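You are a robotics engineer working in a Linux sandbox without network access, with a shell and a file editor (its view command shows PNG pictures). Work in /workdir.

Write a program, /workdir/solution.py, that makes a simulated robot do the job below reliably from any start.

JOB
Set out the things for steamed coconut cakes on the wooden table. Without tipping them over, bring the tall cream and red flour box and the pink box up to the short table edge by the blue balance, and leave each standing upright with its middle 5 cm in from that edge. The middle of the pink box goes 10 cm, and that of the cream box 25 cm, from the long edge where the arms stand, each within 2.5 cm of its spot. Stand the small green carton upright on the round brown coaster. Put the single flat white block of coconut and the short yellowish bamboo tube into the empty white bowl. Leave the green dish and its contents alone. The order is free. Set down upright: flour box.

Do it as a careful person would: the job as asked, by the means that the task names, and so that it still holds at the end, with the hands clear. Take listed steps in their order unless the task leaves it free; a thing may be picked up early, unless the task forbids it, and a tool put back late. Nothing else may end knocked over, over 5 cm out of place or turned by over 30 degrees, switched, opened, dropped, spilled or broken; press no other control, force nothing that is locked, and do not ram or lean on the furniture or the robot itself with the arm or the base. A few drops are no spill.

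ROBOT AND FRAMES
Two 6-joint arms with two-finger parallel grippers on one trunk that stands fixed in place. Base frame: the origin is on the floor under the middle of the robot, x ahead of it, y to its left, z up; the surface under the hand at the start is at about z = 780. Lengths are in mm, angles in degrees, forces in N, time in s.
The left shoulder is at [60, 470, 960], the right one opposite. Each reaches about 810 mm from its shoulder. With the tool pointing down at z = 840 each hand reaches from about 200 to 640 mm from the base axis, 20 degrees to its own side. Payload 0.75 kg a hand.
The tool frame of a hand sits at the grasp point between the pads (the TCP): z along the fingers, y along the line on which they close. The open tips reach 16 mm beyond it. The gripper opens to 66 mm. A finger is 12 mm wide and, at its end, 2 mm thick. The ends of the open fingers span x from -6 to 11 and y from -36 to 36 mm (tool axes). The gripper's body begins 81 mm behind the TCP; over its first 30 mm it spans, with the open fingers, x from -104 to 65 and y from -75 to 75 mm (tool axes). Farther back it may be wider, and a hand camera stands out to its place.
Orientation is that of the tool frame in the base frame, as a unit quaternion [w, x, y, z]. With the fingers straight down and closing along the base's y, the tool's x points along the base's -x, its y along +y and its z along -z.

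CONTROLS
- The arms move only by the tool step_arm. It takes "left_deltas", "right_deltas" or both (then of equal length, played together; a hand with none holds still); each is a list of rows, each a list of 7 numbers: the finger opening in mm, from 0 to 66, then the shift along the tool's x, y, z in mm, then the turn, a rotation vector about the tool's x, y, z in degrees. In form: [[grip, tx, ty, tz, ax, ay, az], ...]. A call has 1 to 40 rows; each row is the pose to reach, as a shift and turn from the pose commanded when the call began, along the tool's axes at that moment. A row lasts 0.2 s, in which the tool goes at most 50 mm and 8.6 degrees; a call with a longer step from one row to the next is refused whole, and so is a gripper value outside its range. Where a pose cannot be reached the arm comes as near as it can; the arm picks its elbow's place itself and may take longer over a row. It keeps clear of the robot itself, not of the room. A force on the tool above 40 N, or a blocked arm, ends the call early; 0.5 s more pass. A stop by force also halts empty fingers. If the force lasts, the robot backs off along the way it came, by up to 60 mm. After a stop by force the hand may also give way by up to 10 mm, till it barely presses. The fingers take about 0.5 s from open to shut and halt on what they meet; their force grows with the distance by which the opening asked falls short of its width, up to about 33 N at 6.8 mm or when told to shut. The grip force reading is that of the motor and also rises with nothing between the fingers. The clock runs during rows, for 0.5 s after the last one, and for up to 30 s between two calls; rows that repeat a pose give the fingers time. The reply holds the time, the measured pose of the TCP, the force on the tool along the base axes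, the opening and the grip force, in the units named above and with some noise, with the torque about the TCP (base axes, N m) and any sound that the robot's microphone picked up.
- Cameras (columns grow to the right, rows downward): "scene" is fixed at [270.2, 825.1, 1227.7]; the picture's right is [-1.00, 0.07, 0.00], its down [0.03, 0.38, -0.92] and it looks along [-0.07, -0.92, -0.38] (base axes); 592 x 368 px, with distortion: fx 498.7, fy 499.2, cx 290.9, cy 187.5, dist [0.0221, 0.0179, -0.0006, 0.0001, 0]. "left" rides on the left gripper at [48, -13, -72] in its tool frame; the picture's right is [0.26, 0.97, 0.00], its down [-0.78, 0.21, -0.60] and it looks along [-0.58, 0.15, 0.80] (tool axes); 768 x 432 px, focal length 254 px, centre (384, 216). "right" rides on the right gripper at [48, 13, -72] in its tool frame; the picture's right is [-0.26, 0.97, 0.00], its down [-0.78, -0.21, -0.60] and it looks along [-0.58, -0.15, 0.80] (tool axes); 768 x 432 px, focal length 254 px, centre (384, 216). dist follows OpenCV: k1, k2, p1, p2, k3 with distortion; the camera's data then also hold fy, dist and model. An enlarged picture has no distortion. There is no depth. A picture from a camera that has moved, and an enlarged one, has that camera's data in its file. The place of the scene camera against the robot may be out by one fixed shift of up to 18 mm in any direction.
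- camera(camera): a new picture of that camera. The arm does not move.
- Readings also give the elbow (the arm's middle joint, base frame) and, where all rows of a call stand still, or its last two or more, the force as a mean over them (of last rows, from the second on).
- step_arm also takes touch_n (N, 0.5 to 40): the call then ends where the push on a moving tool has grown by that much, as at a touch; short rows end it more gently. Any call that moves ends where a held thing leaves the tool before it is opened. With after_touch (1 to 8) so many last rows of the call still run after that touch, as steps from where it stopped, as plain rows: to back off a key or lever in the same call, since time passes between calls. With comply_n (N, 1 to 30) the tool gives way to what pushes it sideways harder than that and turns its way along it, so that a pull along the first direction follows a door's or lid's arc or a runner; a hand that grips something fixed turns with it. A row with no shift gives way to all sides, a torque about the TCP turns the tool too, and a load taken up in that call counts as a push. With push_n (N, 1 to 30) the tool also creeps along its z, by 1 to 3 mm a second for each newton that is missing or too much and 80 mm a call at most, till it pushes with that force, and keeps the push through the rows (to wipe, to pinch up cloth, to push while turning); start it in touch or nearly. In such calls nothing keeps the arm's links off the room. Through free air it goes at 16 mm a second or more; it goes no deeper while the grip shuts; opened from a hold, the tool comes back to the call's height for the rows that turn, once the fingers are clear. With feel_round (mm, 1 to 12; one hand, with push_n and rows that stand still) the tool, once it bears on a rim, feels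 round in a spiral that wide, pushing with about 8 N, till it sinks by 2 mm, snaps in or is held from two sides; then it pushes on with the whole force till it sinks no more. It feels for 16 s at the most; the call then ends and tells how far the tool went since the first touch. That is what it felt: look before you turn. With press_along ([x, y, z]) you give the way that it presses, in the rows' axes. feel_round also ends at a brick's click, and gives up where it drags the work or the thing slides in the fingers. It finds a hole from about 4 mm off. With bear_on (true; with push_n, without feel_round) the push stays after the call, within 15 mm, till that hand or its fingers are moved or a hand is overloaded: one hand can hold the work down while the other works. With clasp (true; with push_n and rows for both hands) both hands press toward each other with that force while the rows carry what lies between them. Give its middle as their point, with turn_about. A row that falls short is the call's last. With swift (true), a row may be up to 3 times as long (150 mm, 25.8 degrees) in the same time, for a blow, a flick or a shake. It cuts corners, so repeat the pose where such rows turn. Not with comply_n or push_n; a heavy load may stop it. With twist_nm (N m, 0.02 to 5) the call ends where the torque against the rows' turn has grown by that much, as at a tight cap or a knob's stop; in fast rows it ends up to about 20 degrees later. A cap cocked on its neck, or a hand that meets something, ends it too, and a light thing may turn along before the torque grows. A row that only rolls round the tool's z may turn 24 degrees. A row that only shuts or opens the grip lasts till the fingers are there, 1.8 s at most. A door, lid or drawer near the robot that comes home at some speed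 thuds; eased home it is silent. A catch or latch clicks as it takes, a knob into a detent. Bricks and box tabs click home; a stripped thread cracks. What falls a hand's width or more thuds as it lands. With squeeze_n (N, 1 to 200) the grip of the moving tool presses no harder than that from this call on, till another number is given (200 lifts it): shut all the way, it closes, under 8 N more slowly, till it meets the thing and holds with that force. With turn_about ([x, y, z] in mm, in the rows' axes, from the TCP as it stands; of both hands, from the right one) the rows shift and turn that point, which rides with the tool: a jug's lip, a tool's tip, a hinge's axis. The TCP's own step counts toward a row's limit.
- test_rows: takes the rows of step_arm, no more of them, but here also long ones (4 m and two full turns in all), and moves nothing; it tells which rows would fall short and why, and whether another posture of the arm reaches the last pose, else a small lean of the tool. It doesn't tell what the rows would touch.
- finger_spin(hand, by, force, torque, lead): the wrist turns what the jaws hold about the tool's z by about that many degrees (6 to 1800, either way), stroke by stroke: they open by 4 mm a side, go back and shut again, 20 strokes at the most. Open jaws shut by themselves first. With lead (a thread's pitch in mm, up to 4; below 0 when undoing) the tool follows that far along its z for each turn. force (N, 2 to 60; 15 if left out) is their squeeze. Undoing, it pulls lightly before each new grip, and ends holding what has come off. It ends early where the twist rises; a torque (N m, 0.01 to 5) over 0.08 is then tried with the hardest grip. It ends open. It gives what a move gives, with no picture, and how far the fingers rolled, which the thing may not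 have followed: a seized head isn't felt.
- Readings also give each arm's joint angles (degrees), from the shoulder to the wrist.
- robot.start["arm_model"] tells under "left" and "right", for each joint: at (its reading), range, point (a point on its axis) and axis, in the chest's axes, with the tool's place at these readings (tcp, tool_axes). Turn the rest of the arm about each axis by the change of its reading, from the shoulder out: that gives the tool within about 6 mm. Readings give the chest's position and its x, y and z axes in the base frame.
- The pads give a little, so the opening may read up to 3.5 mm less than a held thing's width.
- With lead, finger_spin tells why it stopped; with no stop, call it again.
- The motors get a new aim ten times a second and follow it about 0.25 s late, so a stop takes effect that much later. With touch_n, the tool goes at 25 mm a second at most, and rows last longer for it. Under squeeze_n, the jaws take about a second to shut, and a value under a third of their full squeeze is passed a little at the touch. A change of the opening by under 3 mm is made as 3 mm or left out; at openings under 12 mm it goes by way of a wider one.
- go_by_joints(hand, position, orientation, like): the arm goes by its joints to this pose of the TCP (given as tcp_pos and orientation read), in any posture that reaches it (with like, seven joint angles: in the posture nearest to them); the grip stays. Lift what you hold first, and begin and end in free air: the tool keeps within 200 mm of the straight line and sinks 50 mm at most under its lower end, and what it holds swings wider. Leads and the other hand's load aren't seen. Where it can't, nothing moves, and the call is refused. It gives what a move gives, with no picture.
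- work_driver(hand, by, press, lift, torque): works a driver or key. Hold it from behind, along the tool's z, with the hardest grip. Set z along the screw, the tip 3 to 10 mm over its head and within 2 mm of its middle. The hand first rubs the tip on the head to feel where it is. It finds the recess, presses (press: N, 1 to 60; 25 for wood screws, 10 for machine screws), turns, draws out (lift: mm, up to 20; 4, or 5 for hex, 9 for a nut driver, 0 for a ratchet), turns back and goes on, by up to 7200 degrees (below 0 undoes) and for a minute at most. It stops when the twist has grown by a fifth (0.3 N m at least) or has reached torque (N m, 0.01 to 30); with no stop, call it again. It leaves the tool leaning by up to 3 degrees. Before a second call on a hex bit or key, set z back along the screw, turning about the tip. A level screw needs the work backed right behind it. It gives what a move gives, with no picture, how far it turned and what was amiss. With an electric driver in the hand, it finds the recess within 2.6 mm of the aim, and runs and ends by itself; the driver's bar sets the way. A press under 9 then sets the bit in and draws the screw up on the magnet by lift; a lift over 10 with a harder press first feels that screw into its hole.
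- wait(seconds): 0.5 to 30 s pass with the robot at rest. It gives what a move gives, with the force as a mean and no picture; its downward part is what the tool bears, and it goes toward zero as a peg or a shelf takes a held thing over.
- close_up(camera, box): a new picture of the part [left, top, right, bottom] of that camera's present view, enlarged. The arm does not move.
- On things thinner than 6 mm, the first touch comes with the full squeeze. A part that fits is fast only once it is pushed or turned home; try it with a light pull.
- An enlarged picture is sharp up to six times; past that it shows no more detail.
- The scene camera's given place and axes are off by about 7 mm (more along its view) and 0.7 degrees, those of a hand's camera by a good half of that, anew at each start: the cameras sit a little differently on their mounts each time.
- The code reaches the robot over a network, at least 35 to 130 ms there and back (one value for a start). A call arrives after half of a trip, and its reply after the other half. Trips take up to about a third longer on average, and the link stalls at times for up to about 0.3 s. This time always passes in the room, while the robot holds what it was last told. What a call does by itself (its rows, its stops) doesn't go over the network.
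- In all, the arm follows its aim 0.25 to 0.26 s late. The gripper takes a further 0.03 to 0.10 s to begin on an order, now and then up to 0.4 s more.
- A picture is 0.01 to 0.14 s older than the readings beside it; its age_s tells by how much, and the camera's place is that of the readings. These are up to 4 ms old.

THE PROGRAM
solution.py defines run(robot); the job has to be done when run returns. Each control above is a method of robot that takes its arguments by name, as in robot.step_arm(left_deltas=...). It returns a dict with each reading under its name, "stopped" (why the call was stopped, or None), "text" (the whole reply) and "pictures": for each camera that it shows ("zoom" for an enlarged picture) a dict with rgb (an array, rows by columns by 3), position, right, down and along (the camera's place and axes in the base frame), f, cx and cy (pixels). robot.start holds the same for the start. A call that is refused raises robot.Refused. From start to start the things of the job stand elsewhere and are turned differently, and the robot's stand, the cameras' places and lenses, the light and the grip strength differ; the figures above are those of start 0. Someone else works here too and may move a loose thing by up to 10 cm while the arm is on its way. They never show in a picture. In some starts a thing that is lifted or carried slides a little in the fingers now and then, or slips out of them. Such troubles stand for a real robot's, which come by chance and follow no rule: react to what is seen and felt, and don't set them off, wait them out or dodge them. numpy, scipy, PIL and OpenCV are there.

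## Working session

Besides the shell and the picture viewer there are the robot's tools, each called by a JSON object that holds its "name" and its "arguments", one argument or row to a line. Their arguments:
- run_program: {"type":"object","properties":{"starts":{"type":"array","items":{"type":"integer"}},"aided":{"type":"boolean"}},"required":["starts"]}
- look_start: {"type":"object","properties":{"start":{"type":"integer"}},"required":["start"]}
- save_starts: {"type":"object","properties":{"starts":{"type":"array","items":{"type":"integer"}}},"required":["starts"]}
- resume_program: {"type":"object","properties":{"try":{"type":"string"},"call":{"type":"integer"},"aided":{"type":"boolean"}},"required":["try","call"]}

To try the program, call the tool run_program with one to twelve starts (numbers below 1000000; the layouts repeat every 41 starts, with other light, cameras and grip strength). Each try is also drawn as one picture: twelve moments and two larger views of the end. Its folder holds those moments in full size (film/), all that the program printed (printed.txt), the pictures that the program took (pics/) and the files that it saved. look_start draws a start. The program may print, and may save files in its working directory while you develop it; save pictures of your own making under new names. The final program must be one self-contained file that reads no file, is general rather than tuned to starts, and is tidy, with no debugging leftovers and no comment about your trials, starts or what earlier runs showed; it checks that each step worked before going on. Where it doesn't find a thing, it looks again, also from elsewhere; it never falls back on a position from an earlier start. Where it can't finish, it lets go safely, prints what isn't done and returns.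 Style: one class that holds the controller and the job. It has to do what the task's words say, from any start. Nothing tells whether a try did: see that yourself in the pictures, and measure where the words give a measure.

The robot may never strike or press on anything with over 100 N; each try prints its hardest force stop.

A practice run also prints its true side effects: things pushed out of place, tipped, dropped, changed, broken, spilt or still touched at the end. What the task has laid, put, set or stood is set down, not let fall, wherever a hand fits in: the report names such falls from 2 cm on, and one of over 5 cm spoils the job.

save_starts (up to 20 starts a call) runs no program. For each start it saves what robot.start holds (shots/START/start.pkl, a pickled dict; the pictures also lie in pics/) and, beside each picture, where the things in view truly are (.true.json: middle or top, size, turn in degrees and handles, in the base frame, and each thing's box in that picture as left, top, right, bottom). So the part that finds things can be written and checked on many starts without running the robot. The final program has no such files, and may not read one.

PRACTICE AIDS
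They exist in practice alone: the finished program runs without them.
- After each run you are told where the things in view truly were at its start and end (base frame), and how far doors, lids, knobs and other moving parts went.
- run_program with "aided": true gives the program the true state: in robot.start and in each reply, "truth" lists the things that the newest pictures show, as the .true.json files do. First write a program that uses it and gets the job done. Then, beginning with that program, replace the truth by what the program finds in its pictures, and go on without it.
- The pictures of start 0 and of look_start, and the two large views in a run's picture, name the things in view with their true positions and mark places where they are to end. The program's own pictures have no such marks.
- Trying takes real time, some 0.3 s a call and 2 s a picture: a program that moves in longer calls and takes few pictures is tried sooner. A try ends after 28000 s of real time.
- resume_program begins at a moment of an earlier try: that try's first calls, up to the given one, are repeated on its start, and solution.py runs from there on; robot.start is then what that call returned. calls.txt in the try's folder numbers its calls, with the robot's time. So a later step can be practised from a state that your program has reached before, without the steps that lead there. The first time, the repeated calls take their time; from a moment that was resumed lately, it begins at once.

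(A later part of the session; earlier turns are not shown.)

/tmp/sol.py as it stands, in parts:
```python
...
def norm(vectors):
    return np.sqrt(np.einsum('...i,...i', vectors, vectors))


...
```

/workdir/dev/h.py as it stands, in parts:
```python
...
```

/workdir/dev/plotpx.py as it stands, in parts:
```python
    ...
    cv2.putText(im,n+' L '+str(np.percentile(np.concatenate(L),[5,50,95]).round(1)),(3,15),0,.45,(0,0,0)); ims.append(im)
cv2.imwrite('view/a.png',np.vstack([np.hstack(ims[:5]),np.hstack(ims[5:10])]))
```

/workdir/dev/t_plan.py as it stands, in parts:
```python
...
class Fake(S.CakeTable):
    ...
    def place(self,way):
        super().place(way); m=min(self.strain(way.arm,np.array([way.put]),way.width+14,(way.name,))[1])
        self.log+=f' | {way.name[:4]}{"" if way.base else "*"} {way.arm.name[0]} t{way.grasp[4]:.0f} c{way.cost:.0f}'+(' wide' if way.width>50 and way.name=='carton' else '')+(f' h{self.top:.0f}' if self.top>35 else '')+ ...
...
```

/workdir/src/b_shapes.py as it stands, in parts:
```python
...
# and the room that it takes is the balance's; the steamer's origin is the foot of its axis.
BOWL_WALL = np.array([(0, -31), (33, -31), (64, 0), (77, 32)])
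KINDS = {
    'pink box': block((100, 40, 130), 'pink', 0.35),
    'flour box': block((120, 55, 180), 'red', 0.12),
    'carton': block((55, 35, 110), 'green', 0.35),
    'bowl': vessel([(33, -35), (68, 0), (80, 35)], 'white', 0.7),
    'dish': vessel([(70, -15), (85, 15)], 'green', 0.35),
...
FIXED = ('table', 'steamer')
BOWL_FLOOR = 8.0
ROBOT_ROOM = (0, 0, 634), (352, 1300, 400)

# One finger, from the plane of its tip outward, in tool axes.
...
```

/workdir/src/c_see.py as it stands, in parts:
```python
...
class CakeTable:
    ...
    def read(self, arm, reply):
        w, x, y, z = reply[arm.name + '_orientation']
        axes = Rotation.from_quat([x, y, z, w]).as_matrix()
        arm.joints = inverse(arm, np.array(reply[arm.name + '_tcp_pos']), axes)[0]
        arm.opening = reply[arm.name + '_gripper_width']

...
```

```bash
cd /workdir; cat src/d_plan.py
```

```text
    # ------------------------------------------------------------ planning

    def clearance(self, points, skip=()):
        """Distance from points to the robot's base and to all things but the table's top."""
        points = points.astype(np.float32)
        low, high = points.reshape(-1, 3).min(0) - 60, points.reshape(-1, 3).max(0) + 60
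        distance = box_distance(points, *ROBOT_ROOM)
        for name in self.things.keys() - set(skip):
            place, axes = self.where(name)
            if name in FIXED or norm(place - place.clip(low, high)) < norm(KINDS[name].size) / 2:
                local = ((points - place) @ axes).astype(np.float32)
                parts = [bowl_distance(local)] if name == 'bowl' else [box_distance(local, *p) for p in KINDS[name].room]
                distance = np.min([distance] + parts, 0)
        return distance

    def strain(self, arm, poses, opening, skip=(), held=None):
        """For each pose: a cost for coming near things and joint limits, and the least margin to either."""
        joints, elbow, wrist = self.joints_for(arm, poses)
        _, lean, bend, roll, pitch, twist = joints.T
        reach = norm(wrist - arm.shoulder)
        limit = np.min([(600 - reach) / 2, (reach - 190) / 2, 79 - lean, 160 - bend, 130 - abs(roll), 125 - pitch,
                        pitch - 12, 168 - abs(twist), (poses[:, 1] * np.sign(arm.shoulder[1]) + 240) / 2], 0)
        fingers = [(FINGER_BALLS + [0, opening / 2, 0, 0]) * [1, side, 1, 1] for side in (-1, 1)]
        balls = np.vstack(fingers + [HAND_BALLS])
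        place, axes = frames(poses)
        forearm = wrist[:, None] + (elbow - wrist)[:, None] * [[0.25], [0.5], [0.75]]
        points = np.concatenate([place[:, None] + balls[:, :3] @ axes.transpose(0, 2, 1), forearm], 1)
        above = points[..., 2] - TABLE_Z + 25 * (np.arange(points.shape[1]) < 2 * len(FINGER_BALLS))
        gap = (np.minimum(self.clearance(points, skip), above) - np.r_[balls[:, 3], 40, 40, 40]).min(1)
        if held:
            points = place[:, None] + held.points @ axes.transpose(0, 2, 1)
            gap = np.minimum(gap, self.clearance(points, skip).min(1))
        margin = np.minimum(gap, limit)
        return (np.maximum(0, 28 - gap) / 9) ** 2 + (np.maximum(0, 16 - limit) / 7) ** 2 + np.maximum(0, 5 - margin) * 4, margin

    def route(self, arm, start, goal, held=None):
        """The cost and the corners of a clear way, found by evolution. A held thing stays as low as it can."""
        skip, opening = ((held.name,), held.width) if held else ((), OPEN)
        lowest = min(start[2], goal[2])

        def along(paths, count):
            share = ((np.arange(count) + 0.5) / count)[:, None]
            return paths[:, :-1, None] + np.diff(paths, axis=1)[:, :, None] * share

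        def costs(paths, count):
            poses = along(paths, count)
            cost, margin = (a.reshape(poses.shape[:-1]) for a in self.strain(arm, poses.reshape(-1, 5), opening, skip, held))
            cost = 1 + cost + (np.minimum(poses[..., 2] - lowest, 50) / 20 if held else 0)
            lengths = norm(np.diff(paths, axis=1) * [1, 1, 1, 1.5, 2]) + 5
            return (cost.mean(2) * lengths).sum(1) + 60 * np.maximum(0, needed - margin.min((1, 2))), margin.min((1, 2))

        needed = min(6, self.strain(arm, np.array([start, goal]), opening, skip, held)[1].min() - 1.5)
        straight = np.array([[start, goal]])
        cost, margin = costs(straight, 30)
        if cost[0] < 1.25 * (norm((goal - start) * [1, 1, 1, 1.5, 2]) + 5):
            return cost[0], straight[0]
        shares = np.c_[np.zeros(300), np.sort(self.random.beta(0.6, 0.6, (300, 3))), np.ones(300)]
        paths = start + shares[..., None] * (goal - start)
        paths[:100, 1:4, 2] = self.random.uniform(lowest, max(start[2], goal[2], 1000) + 130, (100, 1))
        paths[100:200, 1:4, 2] = lowest
        kept, kept_cost = paths[:0], np.zeros(0)
        for size in 110 * 0.82 ** np.arange(14):
            noise = self.random.normal(size=(len(paths), 4, 5)) * [1, 1, 0.3, 0.25, 0.1 * (not held)]
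            noise *= size * self.random.random((len(paths), 4, 1)) ** 2
            paths[:, 1:4] += noise[:, :3] + noise[:, 3:]
            paths[:, 1:4, 2] = np.maximum(paths[:, 1:4, 2], lowest)
            kept, kept_cost = np.r_[kept, paths], np.r_[kept_cost, costs(paths, 8)[0]]
            best = np.argsort(kept_cost)[:10]
            kept, kept_cost = kept[best], kept_cost[best]
            paths = np.repeat(kept, 7, 0)
        kept = np.r_[kept, [np.linspace(start, goal, 5)]]
        cost, margin = costs(kept, 30)
        best = np.argmin(cost + 1e5 * (margin < needed))
        return (cost[best] if margin[best] >= needed else np.inf), kept[best]

    @staticmethod
    def backed(poses, distance):
        """These poses, drawn back along the fingers."""
        place, axes = frames(poses)
        return np.concatenate([place - axes[..., 2] * np.asarray(distance)[..., None], poses[..., 3:]], -1)

    @staticmethod
    def grasps(name, place, axes):
        """Poses that pinch a thing above its middle, with its width, the way in from its top, and a cost."""
        size = KINDS[name].size
        half = abs(axes[2]) @ size / 2
        if KINDS[name].round and abs(axes[2, 2]) > 0.9:
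            sides = [(heading, size[0]) for heading in range(0, 360, 15)]
        else:
            sides = [(np.degrees(np.arctan2(axes[1, k], axes[0, k])) + way, size[k])
                     for k in range(3) for way in (-90, 90) if abs(axes[2, k]) < 0.3 and size[k] < 57]
        rows = []
        for (heading, width), tilt, depth in itertools.product(sides, range(-40, 56, 5), (36, 22)):
            depth = min(depth, 0.6 * half) if half > 25 else 2 * half - 11.5
            rows.append((*(place + UP * (half - depth)), heading, tilt, width, (depth + 17) / np.cos(np.radians(tilt)),
                         (tilt / 25) ** 2 + 4 * (width > 50) + (36 - depth) / 10))
        rows = np.array(rows).reshape(-1, 8)
        return CakeTable.backed(rows[:, :5], 8), rows[:, 5], rows[:, 6], rows[:, 7]

    def pose_costs(self, arm, poses, ways_in, opening, skip):
        """Costs of coming in to these poses and lifting there. Unwinds their headings to suit the arm."""
        radial = np.degrees(np.arctan2(*(poses[:, 1::-1] - arm.shoulder[1::-1]).T))
        poses[:, 3] = radial + wrapped(poses[:, 3] - radial)
        stages = [poses, poses + [0, 0, CARRY, 0, 0], self.backed(poses, ways_in), self.backed(poses, ways_in + 40)]
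        cost, margin = (a.reshape(4, -1) for a in self.strain(arm, np.vstack(stages), opening, skip))
        return np.where(margin.min(0) > 2, cost.max(0) + ((poses[:, 3] - radial) / 80) ** 2, np.inf)

    def ways(self, name, start, spot, turns, skip=()):
        """For each arm the cheapest grasps of a thing that also let it be set down at the spot, turned as allowed."""
        (place, axes), found, skip = start, [], (name, *skip)
        grasps, widths, ways_in, liking = self.grasps(name, place, axes)
        points = skin(KINDS[name].size) @ axes.T
        room = np.array([self.clearance(spot + points @ turned(UP * turn).T, (*skip, 'coaster', 'bowl')).min()
                         for turn in turns])
        turns, room = np.array(turns)[room > 5], room[room > 5]
        if not len(grasps) or not len(turns):
            return []
        for arm in self.arms:
            poses = grasps.copy()
            cost = liking + self.pose_costs(arm, poses, ways_in, OPEN, skip)
            for tilt in np.unique(poses[:, 4]):
                cost[np.argsort(np.where(poses[:, 4] == tilt, cost, -1))[(poses[:, 4] != tilt).sum() + 3:]] = np.inf
            grasp, turn = grid(np.flatnonzero(np.isfinite(cost)), np.arange(len(turns))).T
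            if len(grasp):
                shifts = (turned(UP * turns[turn, None]) @ (poses[grasp, :3] - place)[..., None])[..., 0]
                puts = np.c_[spot + shifts, poses[grasp, 3] + turns[turn], poses[grasp, 4]]
                total = cost[grasp] + self.pose_costs(arm, puts, ways_in[grasp], widths.min() + 14, skip)
                total += (np.maximum(0, 25 - room[turn]) / 9) ** 2 + abs(puts[:, 3] - poses[grasp, 3]) / 100
                found += [Record(name=name, arm=arm, cost=total[i], grasp=poses[grasp[i]], put=puts[i], start=start,
                                 width=widths[grasp[i]], way_in=ways_in[grasp[i]], spot=spot)
                          for i in np.argsort(total)[:3] if np.isfinite(total[i])]
        return sorted(found, key=lambda way: way.cost)

    @staticmethod
    def hold(way, pose, place, axes):
        """A thing as it sits in a hand that has this pose."""
        tool, tool_axes = frames(pose)
        place, axes = (place - tool) @ tool_axes, tool_axes.T @ axes
        return Record(name=way.name, width=way.width, place=place, axes=axes,
                      points=place + skin(KINDS[way.name].size) @ axes.T)

    def above(self, way, put):
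        """Where the carry ends and the setting down begins."""
        return put + [0, 0, 78 if way.base == 'bowl' else CARRY - 6 * (way.base == 'coaster'), 0, 0]

    def plan(self, name, spot, turns, base=None):
        """The best way to bring a thing to a spot, with a clear route, or None."""
        best = None
        for way in self.ways(name, self.where(name), spot, turns):
            if best and way.cost > best.cost - 3:
                break
            way.base = base
            way.cost += self.route(way.arm, way.grasp + [0, 0, CARRY, 0, 0], self.above(way, way.put),
                                   self.hold(way, way.grasp, *way.start))[0] / 200
            if way.cost < (best.cost if best else np.inf):
                best = way
        return best

    def goal(self, name, axes):
        """Where the middle of a thing belongs, by which turns it may get there, and what it is put on or into."""
        half = abs(axes[2]) @ KINDS[name].size / 2
        if name in BOX_SPOTS:
            yaw = np.degrees(np.arctan2(axes[1, 0], axes[0, 0]))
            return np.r_[self.where('table')[0][:2] + BOX_SPOTS[name], TABLE_Z + half], [-yaw, 180 - yaw], 'table'
        base = 'coaster' if name == 'carton' else 'bowl'
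        spot = self.where(base)[0]
        spot[2] = self.support(name, spot) + half
        if base == 'bowl':
            spot[2] += sum(16 * thing.in_bowl for other, thing in self.things.items() if other != name)
        return spot, np.arange(-180, 180, 15), base

    def free_spots(self, name, count):
        """Random spots on the table, nearest first, where a thing is out of the way of all others and of the goals."""
        place, axes = self.where(name)
        radius = norm((abs(axes) @ KINDS[name].size)[:2]) / 2
        spots = self.where('table')[0] + self.random.uniform((radius, radius, 0), (400, 750, 0), (1500, 3))
        free = self.clearance(spots[:, None] + np.outer((3, 30, 60), UP), (name,)).min(1) > radius + 20
        free &= norm(spots[:, :2] - self.where('bowl')[0][:2]) > radius + 100
        for box in BOX_SPOTS:
            free &= box_distance(spots, self.where('table')[0] + [*BOX_SPOTS[box], 0], KINDS[box].size) > radius + 20
        spots = spots[free][:count]
        spots[:, 2] = TABLE_Z + abs(axes[2]) @ KINDS[name].size / 2
        return spots[np.argsort(norm(spots - place))]

    def plan_detour(self, name, pending):
        """A way to set a thing down elsewhere first, so that it is out of the way or can be taken anew from there."""
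        start, options = self.where(name), []
        for spot in self.free_spots(name, 40):
            turn = 0 if name in BOX_SPOTS else self.random.uniform(-90, 90)
            axes = turned(UP * turn) @ start[1]
            first = self.ways(name, start, spot, [turn, turn + 180])
            second = first and self.ways(name, (spot, axes), *self.goal(name, axes)[:2], skip=pending)
            if second:
                options.append((first[0].cost + second[0].cost + norm(spot - start[0]) / 100, spot, turn))
        for _, spot, turn in sorted(options, key=lambda option: option[0])[:4]:
            way = self.plan(name, spot, [turn, turn + 180])
            if way:
                return way
        return None

    def choose(self, pending):
        """The next move: straight to a goal where that is easy, else by way of a free spot."""
        direct = []
        for name in pending:
            if name == 'tube' and 'coconut' in pending:
                continue
            way = self.plan(name, *self.goal(name, self.where(name)[1]))
            if way and way.cost < 22:
                return way
            direct += [way] if way else []
        if direct:
            return min(direct, key=lambda way: way.cost)

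        def possible(name, skip):
            start = self.where(name)
            return self.ways(name, start, *self.goal(name, start[1])[:2], skip=skip)

        stuck = [name for name in pending if not possible(name, ())]
        for name in pending:
            if not possible(name, pending) or any(possible(other, (name,)) for other in stuck):
                way = self.plan_detour(name, pending)
                if way:
                    return way
        return None
```

```bash
cd /workdir; cat src/e_act.py; cat dev/t_plan.py; cat dev/h.py
```

```text
    # ------------------------------------------------------------ moving

    def drive(self, arm, poses, **options):
        """One row for each pose. The command leads each joint by its friction, on top of its present lag."""
        offset, last, commands = arm.command - arm.joints - FRICTION * arm.drift, arm.joints, []
        for joints in self.joints_for(arm, np.atleast_2d(poses))[0]:
            arm.drift, last = np.clip(arm.drift + (joints - last) / 0.3, -1, 1), joints
            commands.append(joints + offset + FRICTION * arm.drift)
        self.send(arm, np.array(commands), **options)

    def send(self, arm, commands, **options):
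        first_place, first_axes = forward(arm, arm.command)
        places, axes = forward(arm, commands)
        rows = np.c_[np.full(len(places), arm.grip), (places - first_place) @ first_axes, turn_of(first_axes.T @ axes)]
        reply = self.robot.step_arm(**{arm.name + '_deltas': rows.tolist()}, **options)
        self.read(arm, reply)
        cut_short = reply['stopped'] or 'out of reach' in reply['text']
        arm.command = arm.joints if cut_short else commands[-1]
        if arm.held and arm.opening < arm.held.width - 12:
            raise RuntimeError(f'the {arm.held.name} has slipped out')
        if cut_short:
            arm.drift = np.zeros(6)
            raise RuntimeError(f'the {arm.name} arm has stopped: {reply["stopped"] or "out of reach"}')

    @staticmethod
    def spaced(corners, step):
        """Poses along a path, at most a step in mm or a fifth of it in degrees apart."""
        moves = np.diff(corners, axis=0)
        marks = np.r_[0, np.cumsum(np.maximum(norm(moves[:, :3]), 5 * norm(moves[:, 3:])) + 1e-6)]
        stops = np.linspace(0, marks[-1], int(np.ceil(marks[-1] / step)) + 1)[1:]
        return np.array([np.interp(stops, marks, column) for column in np.transpose(corners)]).T

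    def follow(self, arm, corners, step=30):
        poses = self.spaced([self.pose(arm), *corners], step)
        for part in np.array_split(poses, len(poses) // 25 + 1):
            self.drive(arm, part)

    def reach(self, arm, pose, step=15, tolerance=1.5):
        """Go straight to a pose and take out what is left of the lag."""
        for _ in range(4):
            self.follow(arm, [pose], step)
            miss = self.pose(arm) - pose
            if norm(miss * [0.7, 0.7, 0.7, 0, 0]) < tolerance and norm(miss[3:]) < tolerance or norm(miss[:3]) > 12:
                break
        if norm(miss[:3]) > 12:
            raise RuntimeError(f'the {arm.name} hand is held up')

    def set_grip(self, arm, opening, **options):
        arm.grip = opening
        self.send(arm, np.array([arm.command] * 2), **options)

    def travel(self, arm, goal, watch):
        """Go by a clear route, with a look now and then. Tells whether all things stayed where they were."""
        cost, corners = self.route(arm, self.pose(arm), goal, arm.held)
        if not np.isfinite(cost):
            raise RuntimeError(f'no clear way for the {arm.name} hand')
        poses = self.spaced(corners, 18 if arm.held else 30)
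        for part in np.array_split(poses, int(np.ceil(len(poses) / 8))):
            self.follow(arm, part, 20 if arm.held else 32)
            if self.look(arm, watch):
                return False
        return True

    def make_way(self, working=None):
        """Send the hands that are not needed home."""
        for arm in self.arms:
            if arm is not working and norm(self.pose(arm) - arm.home) > 30:
                self.follow(arm, self.route(arm, self.pose(arm), arm.home)[1])

    # ------------------------------------------------------------ handling

    def grasp_now(self, way):
        """The planned grasp on the thing as it is estimated now."""
        (place, axes), (former, former_axes) = self.where(way.name), way.start
        turn = 0 if KINDS[way.name].round and abs(axes[2, 2]) > 0.9 else wrapped(turn_of(axes @ former_axes.T)[2], 180)
        return np.r_[place + turned(UP * turn) @ (way.grasp[:3] - former), way.grasp[3] + turn, way.grasp[4]]

    def pick(self, way):
        arm, name = way.arm, way.name
        self.make_way(arm)
        steady = self.travel(arm, self.backed(way.grasp, way.way_in + 40), name)
        if steady:
            self.reach(arm, self.backed(self.grasp_now(way), way.way_in), tolerance=2.5)
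        if not steady or self.look(arm, name):
            raise RuntimeError('something has been moved')
        grasp = self.grasp_now(way)
        self.reach(arm, self.backed(grasp, way.way_in), tolerance=1.2)
        arm.way_out = way.way_in + 40
        for remaining in (way.way_in - 18, 0):
            self.follow(arm, [self.backed(grasp, remaining)], 8)
            if self.pose(arm)[2] > self.backed(grasp, remaining)[2] + 7:
                raise RuntimeError(f'a finger has landed on the {name}')
        self.reach(arm, grasp, 8, tolerance=2)
        self.set_grip(arm, 0, squeeze_n=SQUEEZE[name])
        if not -6 < arm.opening - way.width < 4:
            raise RuntimeError(f'the fingers have missed the {name}')
        pose, (place, axes) = self.pose(arm), self.where(name)
        across = frames(pose)[1][:, 1]
        arm.held = self.hold(way, pose, place + across * ((pose[:3] - place) @ across),
                             turned(UP * (pose[3] - grasp[3])) @ axes)
        self.reach(arm, np.r_[pose[:2], pose[2] + CARRY, grasp[3:]], 8, tolerance=4)

    def put_now(self, way):
        """The pose that sets the held thing on its spot as that is estimated now."""
        held = way.arm.held
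        axes = frames(way.put)[1]
        spot = self.goal(way.name, axes @ held.axes)[0] if way.base else way.spot
        return np.r_[spot - axes @ held.place, way.put[3:]]

    def lower(self, arm, put):
        """Go down in small steps till the held thing bears on its support."""
        if self.pose(arm)[2] > put[2] + 30:
            self.follow(arm, [put + [0, 0, 24, 0, 0]], 12)
        stalls = 0
        while stalls < 2:
            height = self.pose(arm)[2]
            self.drive(arm, np.r_[put[:2], height - 4.5, put[3:]])
            sunk = height - self.pose(arm)[2]
            stalls = stalls + 1 + (height < put[2] + 3) if sunk < 1.8 else 0
            if height < put[2] - 22:
                raise RuntimeError(f'nothing bears the {arm.held.name}')

    def let_go(self, arm):
        """Open the fingers and draw the hand back."""
        held = arm.held
        if held:
            place, axes = self.where(held.name)
            upward = np.eye(3)[abs(axes[2]).argmax()] * np.sign(axes[2])
            axes = turned(np.degrees(np.cross(axes @ upward, UP))) @ axes
            arm.held = None
            self.enter(held.name, np.r_[place[:2], self.support(held.name, place) + abs(upward) @ KINDS[held.name].size / 2], axes)
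        self.set_grip(arm, min(OPEN, held.width + 16) if held else OPEN)
        if arm.way_out:
            way_out, arm.way_out = arm.way_out, 0
            self.follow(arm, [self.backed(self.pose(arm), way_out)], 12)
        arm.grip = OPEN

    def place(self, way):
        arm, name = way.arm, way.name
        for _ in range(4):
            if self.travel(arm, self.above(way, self.put_now(way)), way.base):
                break
        else:
            raise RuntimeError('things keep moving')
        put = self.put_now(way)
        self.reach(arm, self.above(way, put), tolerance=2)
        self.lower(arm, put)
        arm.way_out += 35 * (way.base == 'bowl')
        self.let_go(arm)
        self.placings[name] += bool(way.base)
        self.things[name].in_bowl = way.base == 'bowl'
        self.set_grip(arm, OPEN)
        self.look(arm, name)

    # ------------------------------------------------------------ the job

    def survey(self):
        views = []
        for arm in self.arms[::-1]:
            self.follow(arm, [arm.home])
        for arm in self.arms:
            for pose in SURVEY[arm.name]:
                self.follow(arm, [pose])
                views.append(self.snap(arm))
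        self.map_table(views)
        for name in KINDS:
            if name not in self.things:
                self.look_for(name, views)

    def is_done(self, name):
        if name in ('coconut', 'tube'):
            return self.things[name].in_bowl
        place, axes = self.where(name)
        allowed = min(10 + 4 * self.placings[name], 18) - 4 * (name == 'carton')
        return axes[2, 2] > 0.95 and norm((place - self.goal(name, axes)[0])[:2]) < allowed

    def work(self):
        self.survey()
        checked = False
        for _ in range(24):
            try:
                for name in [name for name, thing in self.things.items() if thing.lost]:
                    self.look_for(name)
                pending = [name for name in SQUEEZE if not self.is_done(name)]
                if not pending and checked:
                    break
                checked = not pending
                if pending:
                    way = self.choose(pending)
                    if not way:
                        break
                    self.pick(way)
                    self.place(way)
                else:
                    for arm in self.arms:
                        self.make_way(arm)
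                        self.travel(arm, np.array(SURVEY[arm.name][1], float), None)
            except RuntimeError as trouble:
                print(f'Planning anew: {trouble}.')
                for arm in self.arms:
                    if arm.held or arm.way_out:
                        self.let_go(arm)
                        self.look(arm)
        self.make_way()


def run(robot):
    CakeTable(robot).work()
import sys; sys.path.insert(0,'dev')
from h import *
S=load(sorted(glob.glob('src/*.py'))); S.camera_mount=lambda v,o:(v.eye,v.axes)
class Fake(S.CakeTable):
    def survey(self):
        T=truth(self.st); x0,y0=T['table'][0][:2]; b=T['bowl'][0]
        T.setdefault('dish',(np.array([x0+410,b[1]+130,795]) if b[0]<x0+280 else np.array([x0+410,b[1]+170,795]),0)); T.setdefault('tray',(np.array([x0+170,max(b[1]+330,T['coconut'][0][1]+170),795]),0))
        for n,(p,y) in T.items(): self.enter(n,p,S.turned(S.UP*y*(not S.KINDS[n].round)))
        for a in self.arms: self.follow(a,[a.home])
    def look(self,arm,watch=None): self.looks+=1; return []
    def send(self,arm,cmds,**k):
        P,R=S.forward(arm,np.r_[[arm.command],cmds]); assert len(cmds)<=40 and S.norm(np.diff(P,axis=0)).max()<50 and S.norm(S.turn_of(R[1:]@R[:-1].transpose(0,2,1))).max()<8.6,'row'
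        arm.command=cmds[-1]; arm.joints=cmds[-1]-S.FRICTION*arm.drift; self.t+=len(cmds)*.2+.5
        arm.opening=arm.grip or self.w
        if arm.held and arm.held.name in('pink box','flour box','carton'): self.top=max(self.top,P[:,2].max()-self.z0)
    def lower(self,arm,put): self.drive(arm,self.spaced([self.pose(arm),put],10))
    def pick(self,way):
        self.w=way.width; self.top=0; self.z0=way.grasp[2]; super().pick(way)
    def place(self,way):
        super().place(way); m=min(self.strain(way.arm,np.array([way.put]),way.width+14,(way.name,))[1])
        self.log+=f' | {way.name[:4]}{"" if way.base else "*"} {way.arm.name[0]} t{way.grasp[4]:.0f} c{way.cost:.0f}'+(' wide' if way.width>50 and way.name=='carton' else '')+(f' h{self.top:.0f}' if self.top>35 else '')+(f' m{m:.0f}' if m<8 else '')
def one(st):
    t0=time.time(); c=Fake(S.Record(start=pickle.load(open(f'shots/{st}/start.pkl','rb')))); c.st=st; c.log=''; c.t=c.looks=0
    c.work(); print(st,f'{time.time()-t0:.0f}s sim{c.t:.0f} L{c.looks}',c.log,[n for n in S.SQUEEZE if not c.is_done(n)] or '',flush=True)
if __name__=='__main__':
    from multiprocessing import Pool
    Pool(2).map(one,[int(a) for a in sys.argv[1:]] or range(41),1)
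import sys,pickle,glob,time,os
os.environ['OMP_NUM_THREADS']='1'; os.environ['OPENBLAS_NUM_THREADS']='1'
import numpy as np, cv2
cv2.setNumThreads(1)
np.set_printoptions(precision=1,suppress=True,linewidth=200)
LAY,_=pickle.load(open('/workdir/dev/starts.pkl','rb'))
TN={'flour box':'rice flour box','pink box':'jelly powder box','carton':'coconut milk carton','bowl':'egg bowl','dish':'tempeh dish','tray':'dumpling tray','tube':'bamboo tube','coconut':'coconut piece','coaster':'coaster'}
def truth(s):
    T=LAY[s%41]; b=T['balance weight plate']['centre']; x0,y0=b[0]-310,b[1]+150
    o={k:(np.array(T[v]['centre'],float),T[v]['yaw']) for k,v in TN.items() if v in T}
    o['table']=(np.array([x0,y0,780.]),0); o['steamer']=(np.array([x0+530,y0+230,780.]),0); return o
def load(parts):
    import types; m=types.ModuleType('sol'); exec(compile(''.join(open(f).read() for f in parts),'/tmp/sol.py','exec'),m.__dict__); open('/tmp/sol.py','w').write(''.join(open(f).read() for f in parts)); return m
def overlay(S,c,v,names=None):
    im=(cv2.cvtColor(v.lab,cv2.COLOR_Lab2BGR)*255).astype(np.uint8)
    own=cv2.resize((v.own<S.FAR).astype(np.uint8),None,fx=4,fy=4,interpolation=0)>0; im[own]=im[own]//2+np.uint8([60,0,0])
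    for n in names or c.things:
        l=S.outline(v,S.KINDS[n].fine,*c.where(n),c.cover(v,n)); h=S.edge_hits(v,l,1.2+.8*l.scale)
        for u,w,k in zip(l.spots,l.weight,h):
            if w>0: cv2.circle(im,tuple(np.rint(u).astype(int).tolist()),1,(255,255,0) if k>.5 else (0,0,255),-1)
    return im
```

View /workdir/start0/pics/000_scene.png

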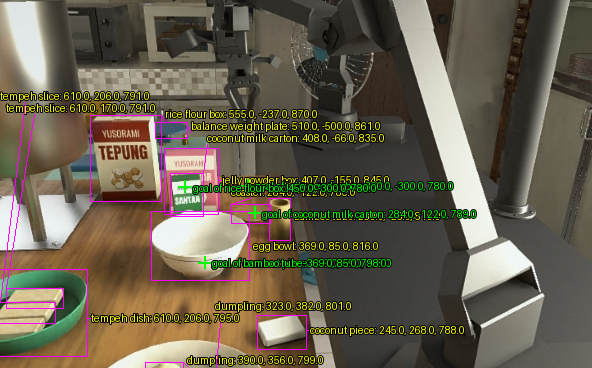

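```bash
cd /workdir; ls dev runs; cat dev/probe7.py | head -60; python3 - <<'E'
import pickle
L,_=pickle.load(open('dev/starts.pkl','rb'))
for k,v in L[0].items(): print(k,v)
E
```

```text
dev:
calib.py
calib0.py
errmodel.py
grid.py
h.py
jerr.py
kin.py
mont.py
mount.py
ov.py
plotpx.py
pnp0.py
probe7.py
px.pkl
rect.py
starts.pkl
stats.py
t_plan.py
t_survey.py
tri.py
vis0.py

runs:
004_start3
005_start3
006_start13
006_start16
006_start5
007_start0
007_start1
007_start11
007_start14
007_start18
007_start22
007_start25
007_start26
007_start3
007_start6
007_start8
007_start9
"""Sets out the things for steamed coconut cakes.

The hand cameras fit the outlines of known shapes to picture edges. One filter holds the places
of the things together with the errors of the arms. Lengths are in mm and angles in degrees.
A hand pose is (x, y, z, heading, tilt): the fingers always close along a level line.
"""
import itertools
from types import SimpleNamespace as Record

import cv2
import numpy as np
from scipy.spatial import ConvexHull
from scipy.spatial.transform import Rotation

TABLE_Z = 780.0
OPEN = 66.0
UP = np.array([0.0, 0.0, 1.0])
DOWNWARD = np.diag([-1.0, 1.0, -1.0])


# ---------------------------------------------------------------- geometry

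def turned(vector):
    return Rotation.from_rotvec(vector, degrees=True).as_matrix()


def turn_of(axes):
    return Rotation.from_matrix(axes).as_rotvec(degrees=True)


def wrapped(angle, period=360):
    return (angle + period / 2) % period - period / 2


def norm(vectors):
    return np.sqrt(np.einsum('...i,...i', vectors, vectors))


def grid(*ranges):
    return np.stack(np.meshgrid(*ranges, indexing='ij'), -1).reshape(-1, len(ranges))


def frames(poses):
    """Tool places and axes of hand poses."""
    axes = Rotation.from_euler('ZY', poses[..., 3:] * [1, -1], degrees=True).as_matrix()
    return poses[..., :3], axes @ DOWNWARD


def pose_of(place, axes):
    heading = np.arctan2(-axes[0, 1], axes[1, 1])
    ahead = axes[0, 2] * np.cos(heading) + axes[1, 2] * np.sin(heading)
    return np.r_[place, np.degrees([heading, np.arctan2(ahead, -axes[2, 2])])]


def forward(arm, joints):
    """Tool place and axes for the angles of waist, shoulder, elbow, forearm, wrist and tool."""
    upper = Rotation.from_euler('ZY', joints[..., :2], degrees=True).as_matrix()
    fore = upper @ turned(joints[..., 2:3] * [0, 1, 0])
    tool = fore @ Rotation.from_euler('ZYZ', joints[..., 3:], degrees=True).as_matrix()
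    return arm.shoulder + sum(l * a[..., 2] for l, a in zip(arm.links, (upper, fore, tool))), tool
jelly powder box {'name': 'jelly powder box', 'centre': [407.0, -155.0, 845.0], 'size': [100.0, 40.0, 130.0], 'yaw': 0.0, 'tilt': 0, 'foot_top_z': [780.0, 910.0], 'box': [443, 66, 524, 208]}
rice flour box {'name': 'rice flour box', 'centre': [555.0, -237.0, 870.0], 'size': [120.0, 55.0, 180.0], 'yaw': 0.0, 'tilt': 0, 'foot_top_z': [780.0, 960.0], 'box': [392, 184, 458, 347]}
coconut milk carton {'name': 'coconut milk carton', 'centre': [408.0, -66.0, 835.0], 'size': [55.0, 35.0, 110.0], 'yaw': 10.0, 'tilt': 0, 'foot_top_z': [780.0, 890.0], 'box': [521, 68, 623, 159]}
coaster {'name': 'coaster', 'centre': [284.0, -122.0, 783.0], 'size': [84.0, 84.0, 6.0], 'yaw': -76.0, 'tilt': 0, 'foot_top_z': [780.0, 786.0], 'box': [448, 0, 526, 31]}
coconut piece {'name': 'coconut piece', 'centre': [245.0, 268.0, 788.0], 'size': [60.0, 40.0, 16.0], 'yaw': -164.0, 'tilt': 0, 'foot_top_z': [780.0, 796.0]}
egg bowl {'name': 'egg bowl', 'centre': [369.0, 85.0, 816.0], 'size': [160.0, 152.0, 71.0], 'yaw': 78.0, 'tilt': 0, 'foot_top_z': [780.0, 851.0], 'box': [653, 0, 768, 122]}
bamboo tube {'name': 'bamboo tube', 'centre': [230.0, -26.0, 815.0], 'size': [41.0, 35.0, 70.0], 'yaw': 12.0, 'tilt': 0, 'foot_top_z': [780.0, 850.0]}
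balance weight plate {'name': 'balance weight plate', 'centre': [510.0, -500.0, 861.0], 'moves': 'turns', 'axis': [0.0, 1.0, 0.0], 'pivot': [510.0, -500.0, 832.0], 'now': 0.0, 'shut_open': [0.0, 12.0], 'box': [196, 229, 264, 284]}
dumplings {(323.0, 382.0, 801.0), (390.0, 356.0, 799.0)}
dumpling {'name': 'dumpling', 'centre': [323.0, 382.0, 801.0], 'size': [43.0, 43.0, 33.0], 'yaw': -13.0, 'tilt': 0, 'foot_top_z': [784.0, 817.0]}
tempeh slices {(610.0, 206.0, 791.0), (610.0, 242.0, 791.0), (610.0, 170.0, 791.0)}
tempeh slice {'name': 'tempeh slice', 'centre': [610.0, 242.0, 791.0], 'size': [70.0, 32.0, 14.0], 'yaw': 0.0, 'tilt': 0, 'foot_top_z': [784.0, 798.0]}
tempeh dish {'name': 'tempeh dish', 'centre': [610.0, 206.0, 795.0], 'size': [170.0, 162.0, 31.0], 'yaw': 0.0, 'tilt': 0, 'foot_top_z': [780.0, 811.0]}
wooden table {'name': 'wooden table', 'top': [625.0, 400.0, 780.0], 'size': [790.0, 1440.0], 'yaw': 0.0}
balance beam {'name': 'balance beam', 'centre': [620.0, -500.0, 832.0], 'moves': 'turns', 'axis': [0.0, 1.0, 0.0], 'pivot': [620.0, -500.0, 832.0], 'now': -0.0, 'shut_open': [0.0, 7.0], 'box': [290, 296, 311, 325]}
dumpling tray {'name': 'dumpling tray', 'centre': [370.0, 416.0, 796.0], 'size': [220.0, 209.0, 31.0], 'yaw': 0.0, 'tilt': 0, 'foot_top_z': [780.0, 811.0]}
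```

```bash
cd /workdir; python3 - <<'E'
import re
p='src/b_shapes.py'; s=open(p).read()
s=s.replace("BOWL_WALL = np.array([(0, -31), (33, -31), (64, 0), (77, 32)])\n","")
s=s.replace("BOWL_FLOOR = 8.0\n","BOWL_FLOOR = 8.0\nBOWL_WALL = np.array([(54, -10), (64, 0), (77, 32)])   # radius and height along its upper part\n")
open(p,'w').write(s)
p='src/d_plan.py'; s=open(p).read()
s=s.replace("""            if name in FIXED or norm(place - place.clip(low, high)) < norm(KINDS[name].size) / 2:
""","""            sunk = name == 'coconut' and self.things[name].in_bowl
            if name in FIXED or not sunk and norm(place - place.clip(low, high)) < norm(KINDS[name].size) / 2:
""")
open(p,'w').write(s)
E
time python3 dev/t_plan.py 2>&1 | sort -n
```

```text
0 14s sim109 L29  | pink r t-5 c2 | flou r t25 c6 | cart r t0 c2 | coco l t0 c12 | tube l t5 c6 
1 39s sim118 L30  | pink r t10 c0 | flou r t0 c4 | cart r t15 c2 | tube* r t5 c2 | coco r t5 c12 | tube r t-5 c5 
2 16s sim109 L28  | pink r t0 c0 | flou r t5 c4 | cart r t5 c14 wide | coco r t15 c15 m5 | tube r t10 c5 
3 14s sim116 L32  | pink r t0 c0 | flou r t15 c5 | cart r t50 c9 h37 | coco l t5 c12 | tube l t10 c5 
4 17s sim112 L30  | pink r t0 c0 | flou r t0 c5 | cart r t0 c5 h37 | coco r t5 c11 | tube r t10 c5 
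5 20s sim125 L32  | pink r t15 c1 | flou r t0 c5 | cart r t0 c2 | coco l t-20 c22 m6 | tube r t10 c5 
6 16s sim113 L31  | pink r t5 c2 | flou r t0 c4 | cart r t15 c4 | coco l t-10 c13 | tube l t10 c6 
7 15s sim107 L27  | pink r t0 c1 | flou r t10 c5 | cart r t35 c5 h35 | coco l t0 c11 | tube l t5 c5 
8 19s sim122 L35  | pink r t15 c1 | flou r t5 c5 | cart r t45 c8 h36 | coco r t-20 c33 m6 | tube r t0 c6 
9 20s sim107 L28  | pink r t10 c3 | flou r t0 c4 | cart r t0 c4 h35 | coco r t10 c15 | tube r t15 c6 
10 14s sim112 L30  | pink r t0 c1 | flou r t5 c5 | cart r t10 c2 h36 | coco l t0 c12 | tube l t15 c6 
11 15s sim111 L30  | pink r t15 c1 | flou r t5 c5 | cart r t35 c5 h37 | coco l t10 c14 m6 | tube l t20 c6 
12 19s sim116 L31  | pink r t0 c1 | flou r t0 c5 | cart r t55 c19 wide | coco l t10 c19 | tube l t15 c6 
13 14s sim109 L29  | pink r t0 c1 | flou r t0 c4 | cart r t20 c7 wide h36 | coco l t10 c11 | tube l t10 c5 
14 20s sim108 L28  | pink r t15 c1 | flou r t0 c5 | cart r t15 c6 wide | coco l t15 c15 m5 | tube l t20 c6 
15 14s sim87 L22  | pink r t0 c0 | flou r t20 c5 | coco l t10 c13 | tube l t15 c7 ['carton']
16 19s sim110 L29  | pink r t0 c1 | flou r t20 c6 | cart r t35 c9 wide h36 | coco l t-10 c13 | tube l t10 c6 
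17 19s sim109 L28  | pink r t0 c1 | flou r t5 c5 | cart r t30 c4 h37 | coco l t10 c14 | tube l t10 c5 
18 14s sim114 L31  | pink r t0 c1 | flou r t15 c6 | cart l t40 c6 h36 | coco l t5 c10 | tube l t-5 c5 
19 13s sim109 L28  | pink r t25 c5 | flou r t0 c5 | cart l t25 c3 h37 | coco l t0 c11 | tube l t10 c6 
20 21s sim148 L41  | pink r t20 c1 | flou r t0 c4 | cart r t0 c21 h43 | coco* l t5 c5 | coco r t0 c10 | tube r t10 c5 
21 14s sim108 L28  | pink r t0 c1 | flou r t10 c5 | cart r t50 c11 h35 | coco l t0 c12 | tube l t-5 c6 
22 15s sim119 L33  | pink r t30 c5 | flou r t30 c7 | cart r t30 c3 h35 | coco l t0 c12 | tube l t10 c5 
23 15s sim111 L29  | pink r t0 c1 | flou r t5 c5 | cart r t45 c10 wide | coco l t0 c10 | tube l t0 c5 
24 14s sim110 L28  | pink r t0 c1 | flou r t0 c5 | cart r t40 c5 h36 | coco l t10 c18 | tube l t5 c6 
25 6s sim68 L17  | pink r t0 c2 | flou r t10 c5 | cart l t35 c8 wide h39 ['coconut', 'tube']
26 26s sim133 L35  | pink r t15 c4 | flou r t0 c4 | cart r t-10 c3 | coco* l t5 c12 | coco r t-5 c12 | tube r t0 c5 
27 14s sim113 L32  | pink r t0 c1 | flou r t30 c8 | cart l t25 c3 h38 | coco l t0 c13 | tube l t0 c5 
28 14s sim111 L29  | pink r t20 c2 | flou r t15 c5 | cart l t45 c7 h37 | coco l t5 c11 | tube l t0 c5 
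29 13s sim112 L29  | pink r t0 c2 | flou r t0 c5 | cart l t45 c6 | coco l t0 c12 | tube l t-5 c5 
30 17s sim111 L29  | pink r t0 c1 | flou r t35 c8 | cart r t40 c13 wide | coco l t10 c16 | tube l t5 c6 
31 15s sim128 L33  | pink r t10 c1 | flou r t0 c4 | cart r t45 c8 h36 | coco* l t45 c13 | coco l t5 c12 | tube l t10 c6 
32 13s sim107 L27  | pink r t5 c1 | flou r t0 c4 | cart r t45 c11 wide h35 | coco l t5 c12 | tube l t10 c5 
33 5s sim60 L15  | pink r t0 c1 | flou r t0 c4 | cart r t15 c4 h36 ['coconut', 'tube']
34 14s sim81 L19  | pink r t10 c1 | flou r t0 c4 | coco l t15 c20 m5 | tube l t5 c5 ['carton']
35 16s sim108 L28  | pink r t0 c1 | flou r t5 c5 | cart r t30 c7 wide | coco l t10 c11 | tube l t15 c6 
36 13s sim105 L26  | pink r t10 c1 | flou r t0 c4 | cart r t5 c2 h37 | coco l t0 c11 | tube l t5 c5 
37 14s sim112 L30  | pink r t10 c2 | flou r t0 c4 | cart r t40 c6 h37 | coco l t0 c10 | tube l t5 c6 
38 6s sim62 L16  | pink r t10 c1 | flou r t25 c6 | cart r t25 c3 h37 ['coconut', 'tube']
39 19s sim107 L27  | pink r t15 c2 | flou r t0 c5 | cart r t30 c4 h38 | coco l t5 c10 | tube l t5 c5 
40 15s sim116 L32  | pink r t10 c1 | flou r t0 c4 | cart r t45 c11 wide | coco l t10 c14 | tube l t10 c6 
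real	5m25.469s
user	9m54.196s
sys	0m13.452s
```

```bash
cd /workdir; cat > dev/top.py <<'E'
import sys; sys.path.insert(0,'dev')
from h import *
SZ={'pink box':(100,40),'flour box':(120,55),'carton':(55,35),'coconut':(60,40),'bowl':80,'dish':85,'tray':110,'tube':20,'coaster':42,'steamer':129}
def draw(st,k=.5):
    T=truth(st); im=np.full((int(800*k),int(1200*k),3),255,np.uint8)
    P=lambda p:(int((600-p[1])*k),int((850-p[0])*k))
    x0,y0=T['table'][0][:2]; cv2.rectangle(im,P((x0,y0)),P((x0+850,y0+1500)),(120,160,200),1)
    for n,(p,y) in T.items():
        if n not in SZ: continue
        s=SZ[n]
        if np.isscalar(s): cv2.circle(im,P(p),int(s*k),(0,0,0),1)
        else:
            c,sn=np.cos(np.radians(y)),np.sin(np.radians(y)); q=np.array([[1,1],[1,-1],[-1,-1],[-1,1]])*s/2@np.array([[c,sn],[-sn,c]])+p[:2]
            cv2.polylines(im,[np.array([P(a) for a in q])],True,(0,0,200),1)
        cv2.putText(im,n[:5],P(p+[0,30,0]),0,.35,(200,0,0))
    for sy in(-1,1):
        cv2.circle(im,P((60,sy*310)),4,(0,150,0),-1)
    cv2.putText(im,str(st),(5,20),0,.6,(0,0,0)); return im
ims=[draw(int(a)) for a in sys.argv[1:]]
while len(ims)%3: ims.append(ims[0]*0+255)
cv2.imwrite('view/a.png',np.vstack([np.hstack(ims[i:i+3]) for i in range(0,len(ims),3)]))
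E
python3 dev/top.py 15 34 25 33 38 20; python3 - <<'E'
import pickle,numpy as np
for s in (15,34,25,33,38,0):
    st=pickle.load(open(f'/workdir/shots/{s}/start.pkl','rb'))
    print(s,np.array(st['arm_model']['left']['point'][1])+st['chest position'],np.array(st['arm_model']['right']['point'][1])+st['chest position'])
print(st['arm_model']['left'])
E
```

```text
15 [ 59.9 470.3 960.3] [  59.9 -469.7  960.3]
34 [ 60.2 470.  960. ] [  60.2 -470.   960. ]
25 [ 59.9 470.  960.1] [  59.9 -470.   960.1]
33 [ 60.  469.9 960. ] [  60.  -470.1  960. ]
38 [ 59.9 470.2 960.2] [  59.9 -469.8  960.2]
0 [ 60.  469.9 960.1] [  60.  -470.1  960.1]
{'at': [62.58, 30.39, 0.0, 50.77, 0.18, 99.79, 62.49], 'range': [[-175.0, 175.0], [-104.0, 70.0], [0.0, 0.0], [2.0, 178.0], [-175.0, 175.0], [-105.0, 126.0], [-175.0, 175.0]], 'point': [[60.0, 470.0, -48.0], [60.0, 470.0, 0.0], [60.0, 470.0, 0.0], [153.5, 289.7, 228.7], [244.6, 114.3, 259.4], [290.1, 26.6, 274.8], [289.0, 28.0, 170.0]], 'axis': [[0.0, 0.0, -1.0], [0.8876, 0.4606, 0.0], [0.0, 0.0, 0.0], [0.8876, 0.4606, 0.0], [-0.4551, 0.8771, -0.1537], [0.8878, 0.4601, -0.003], [0.0103, -0.0133, 0.9999]], 'slides': [False, False, False, False, False, False, False], 'tcp': [288.1, 29.2, 75.1], 'tool_axes': [[-1.0, 0.0012, 0.0096], [0.0014, 0.9999, 0.0133], [-0.0095, 0.0133, -0.9999]]}
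```

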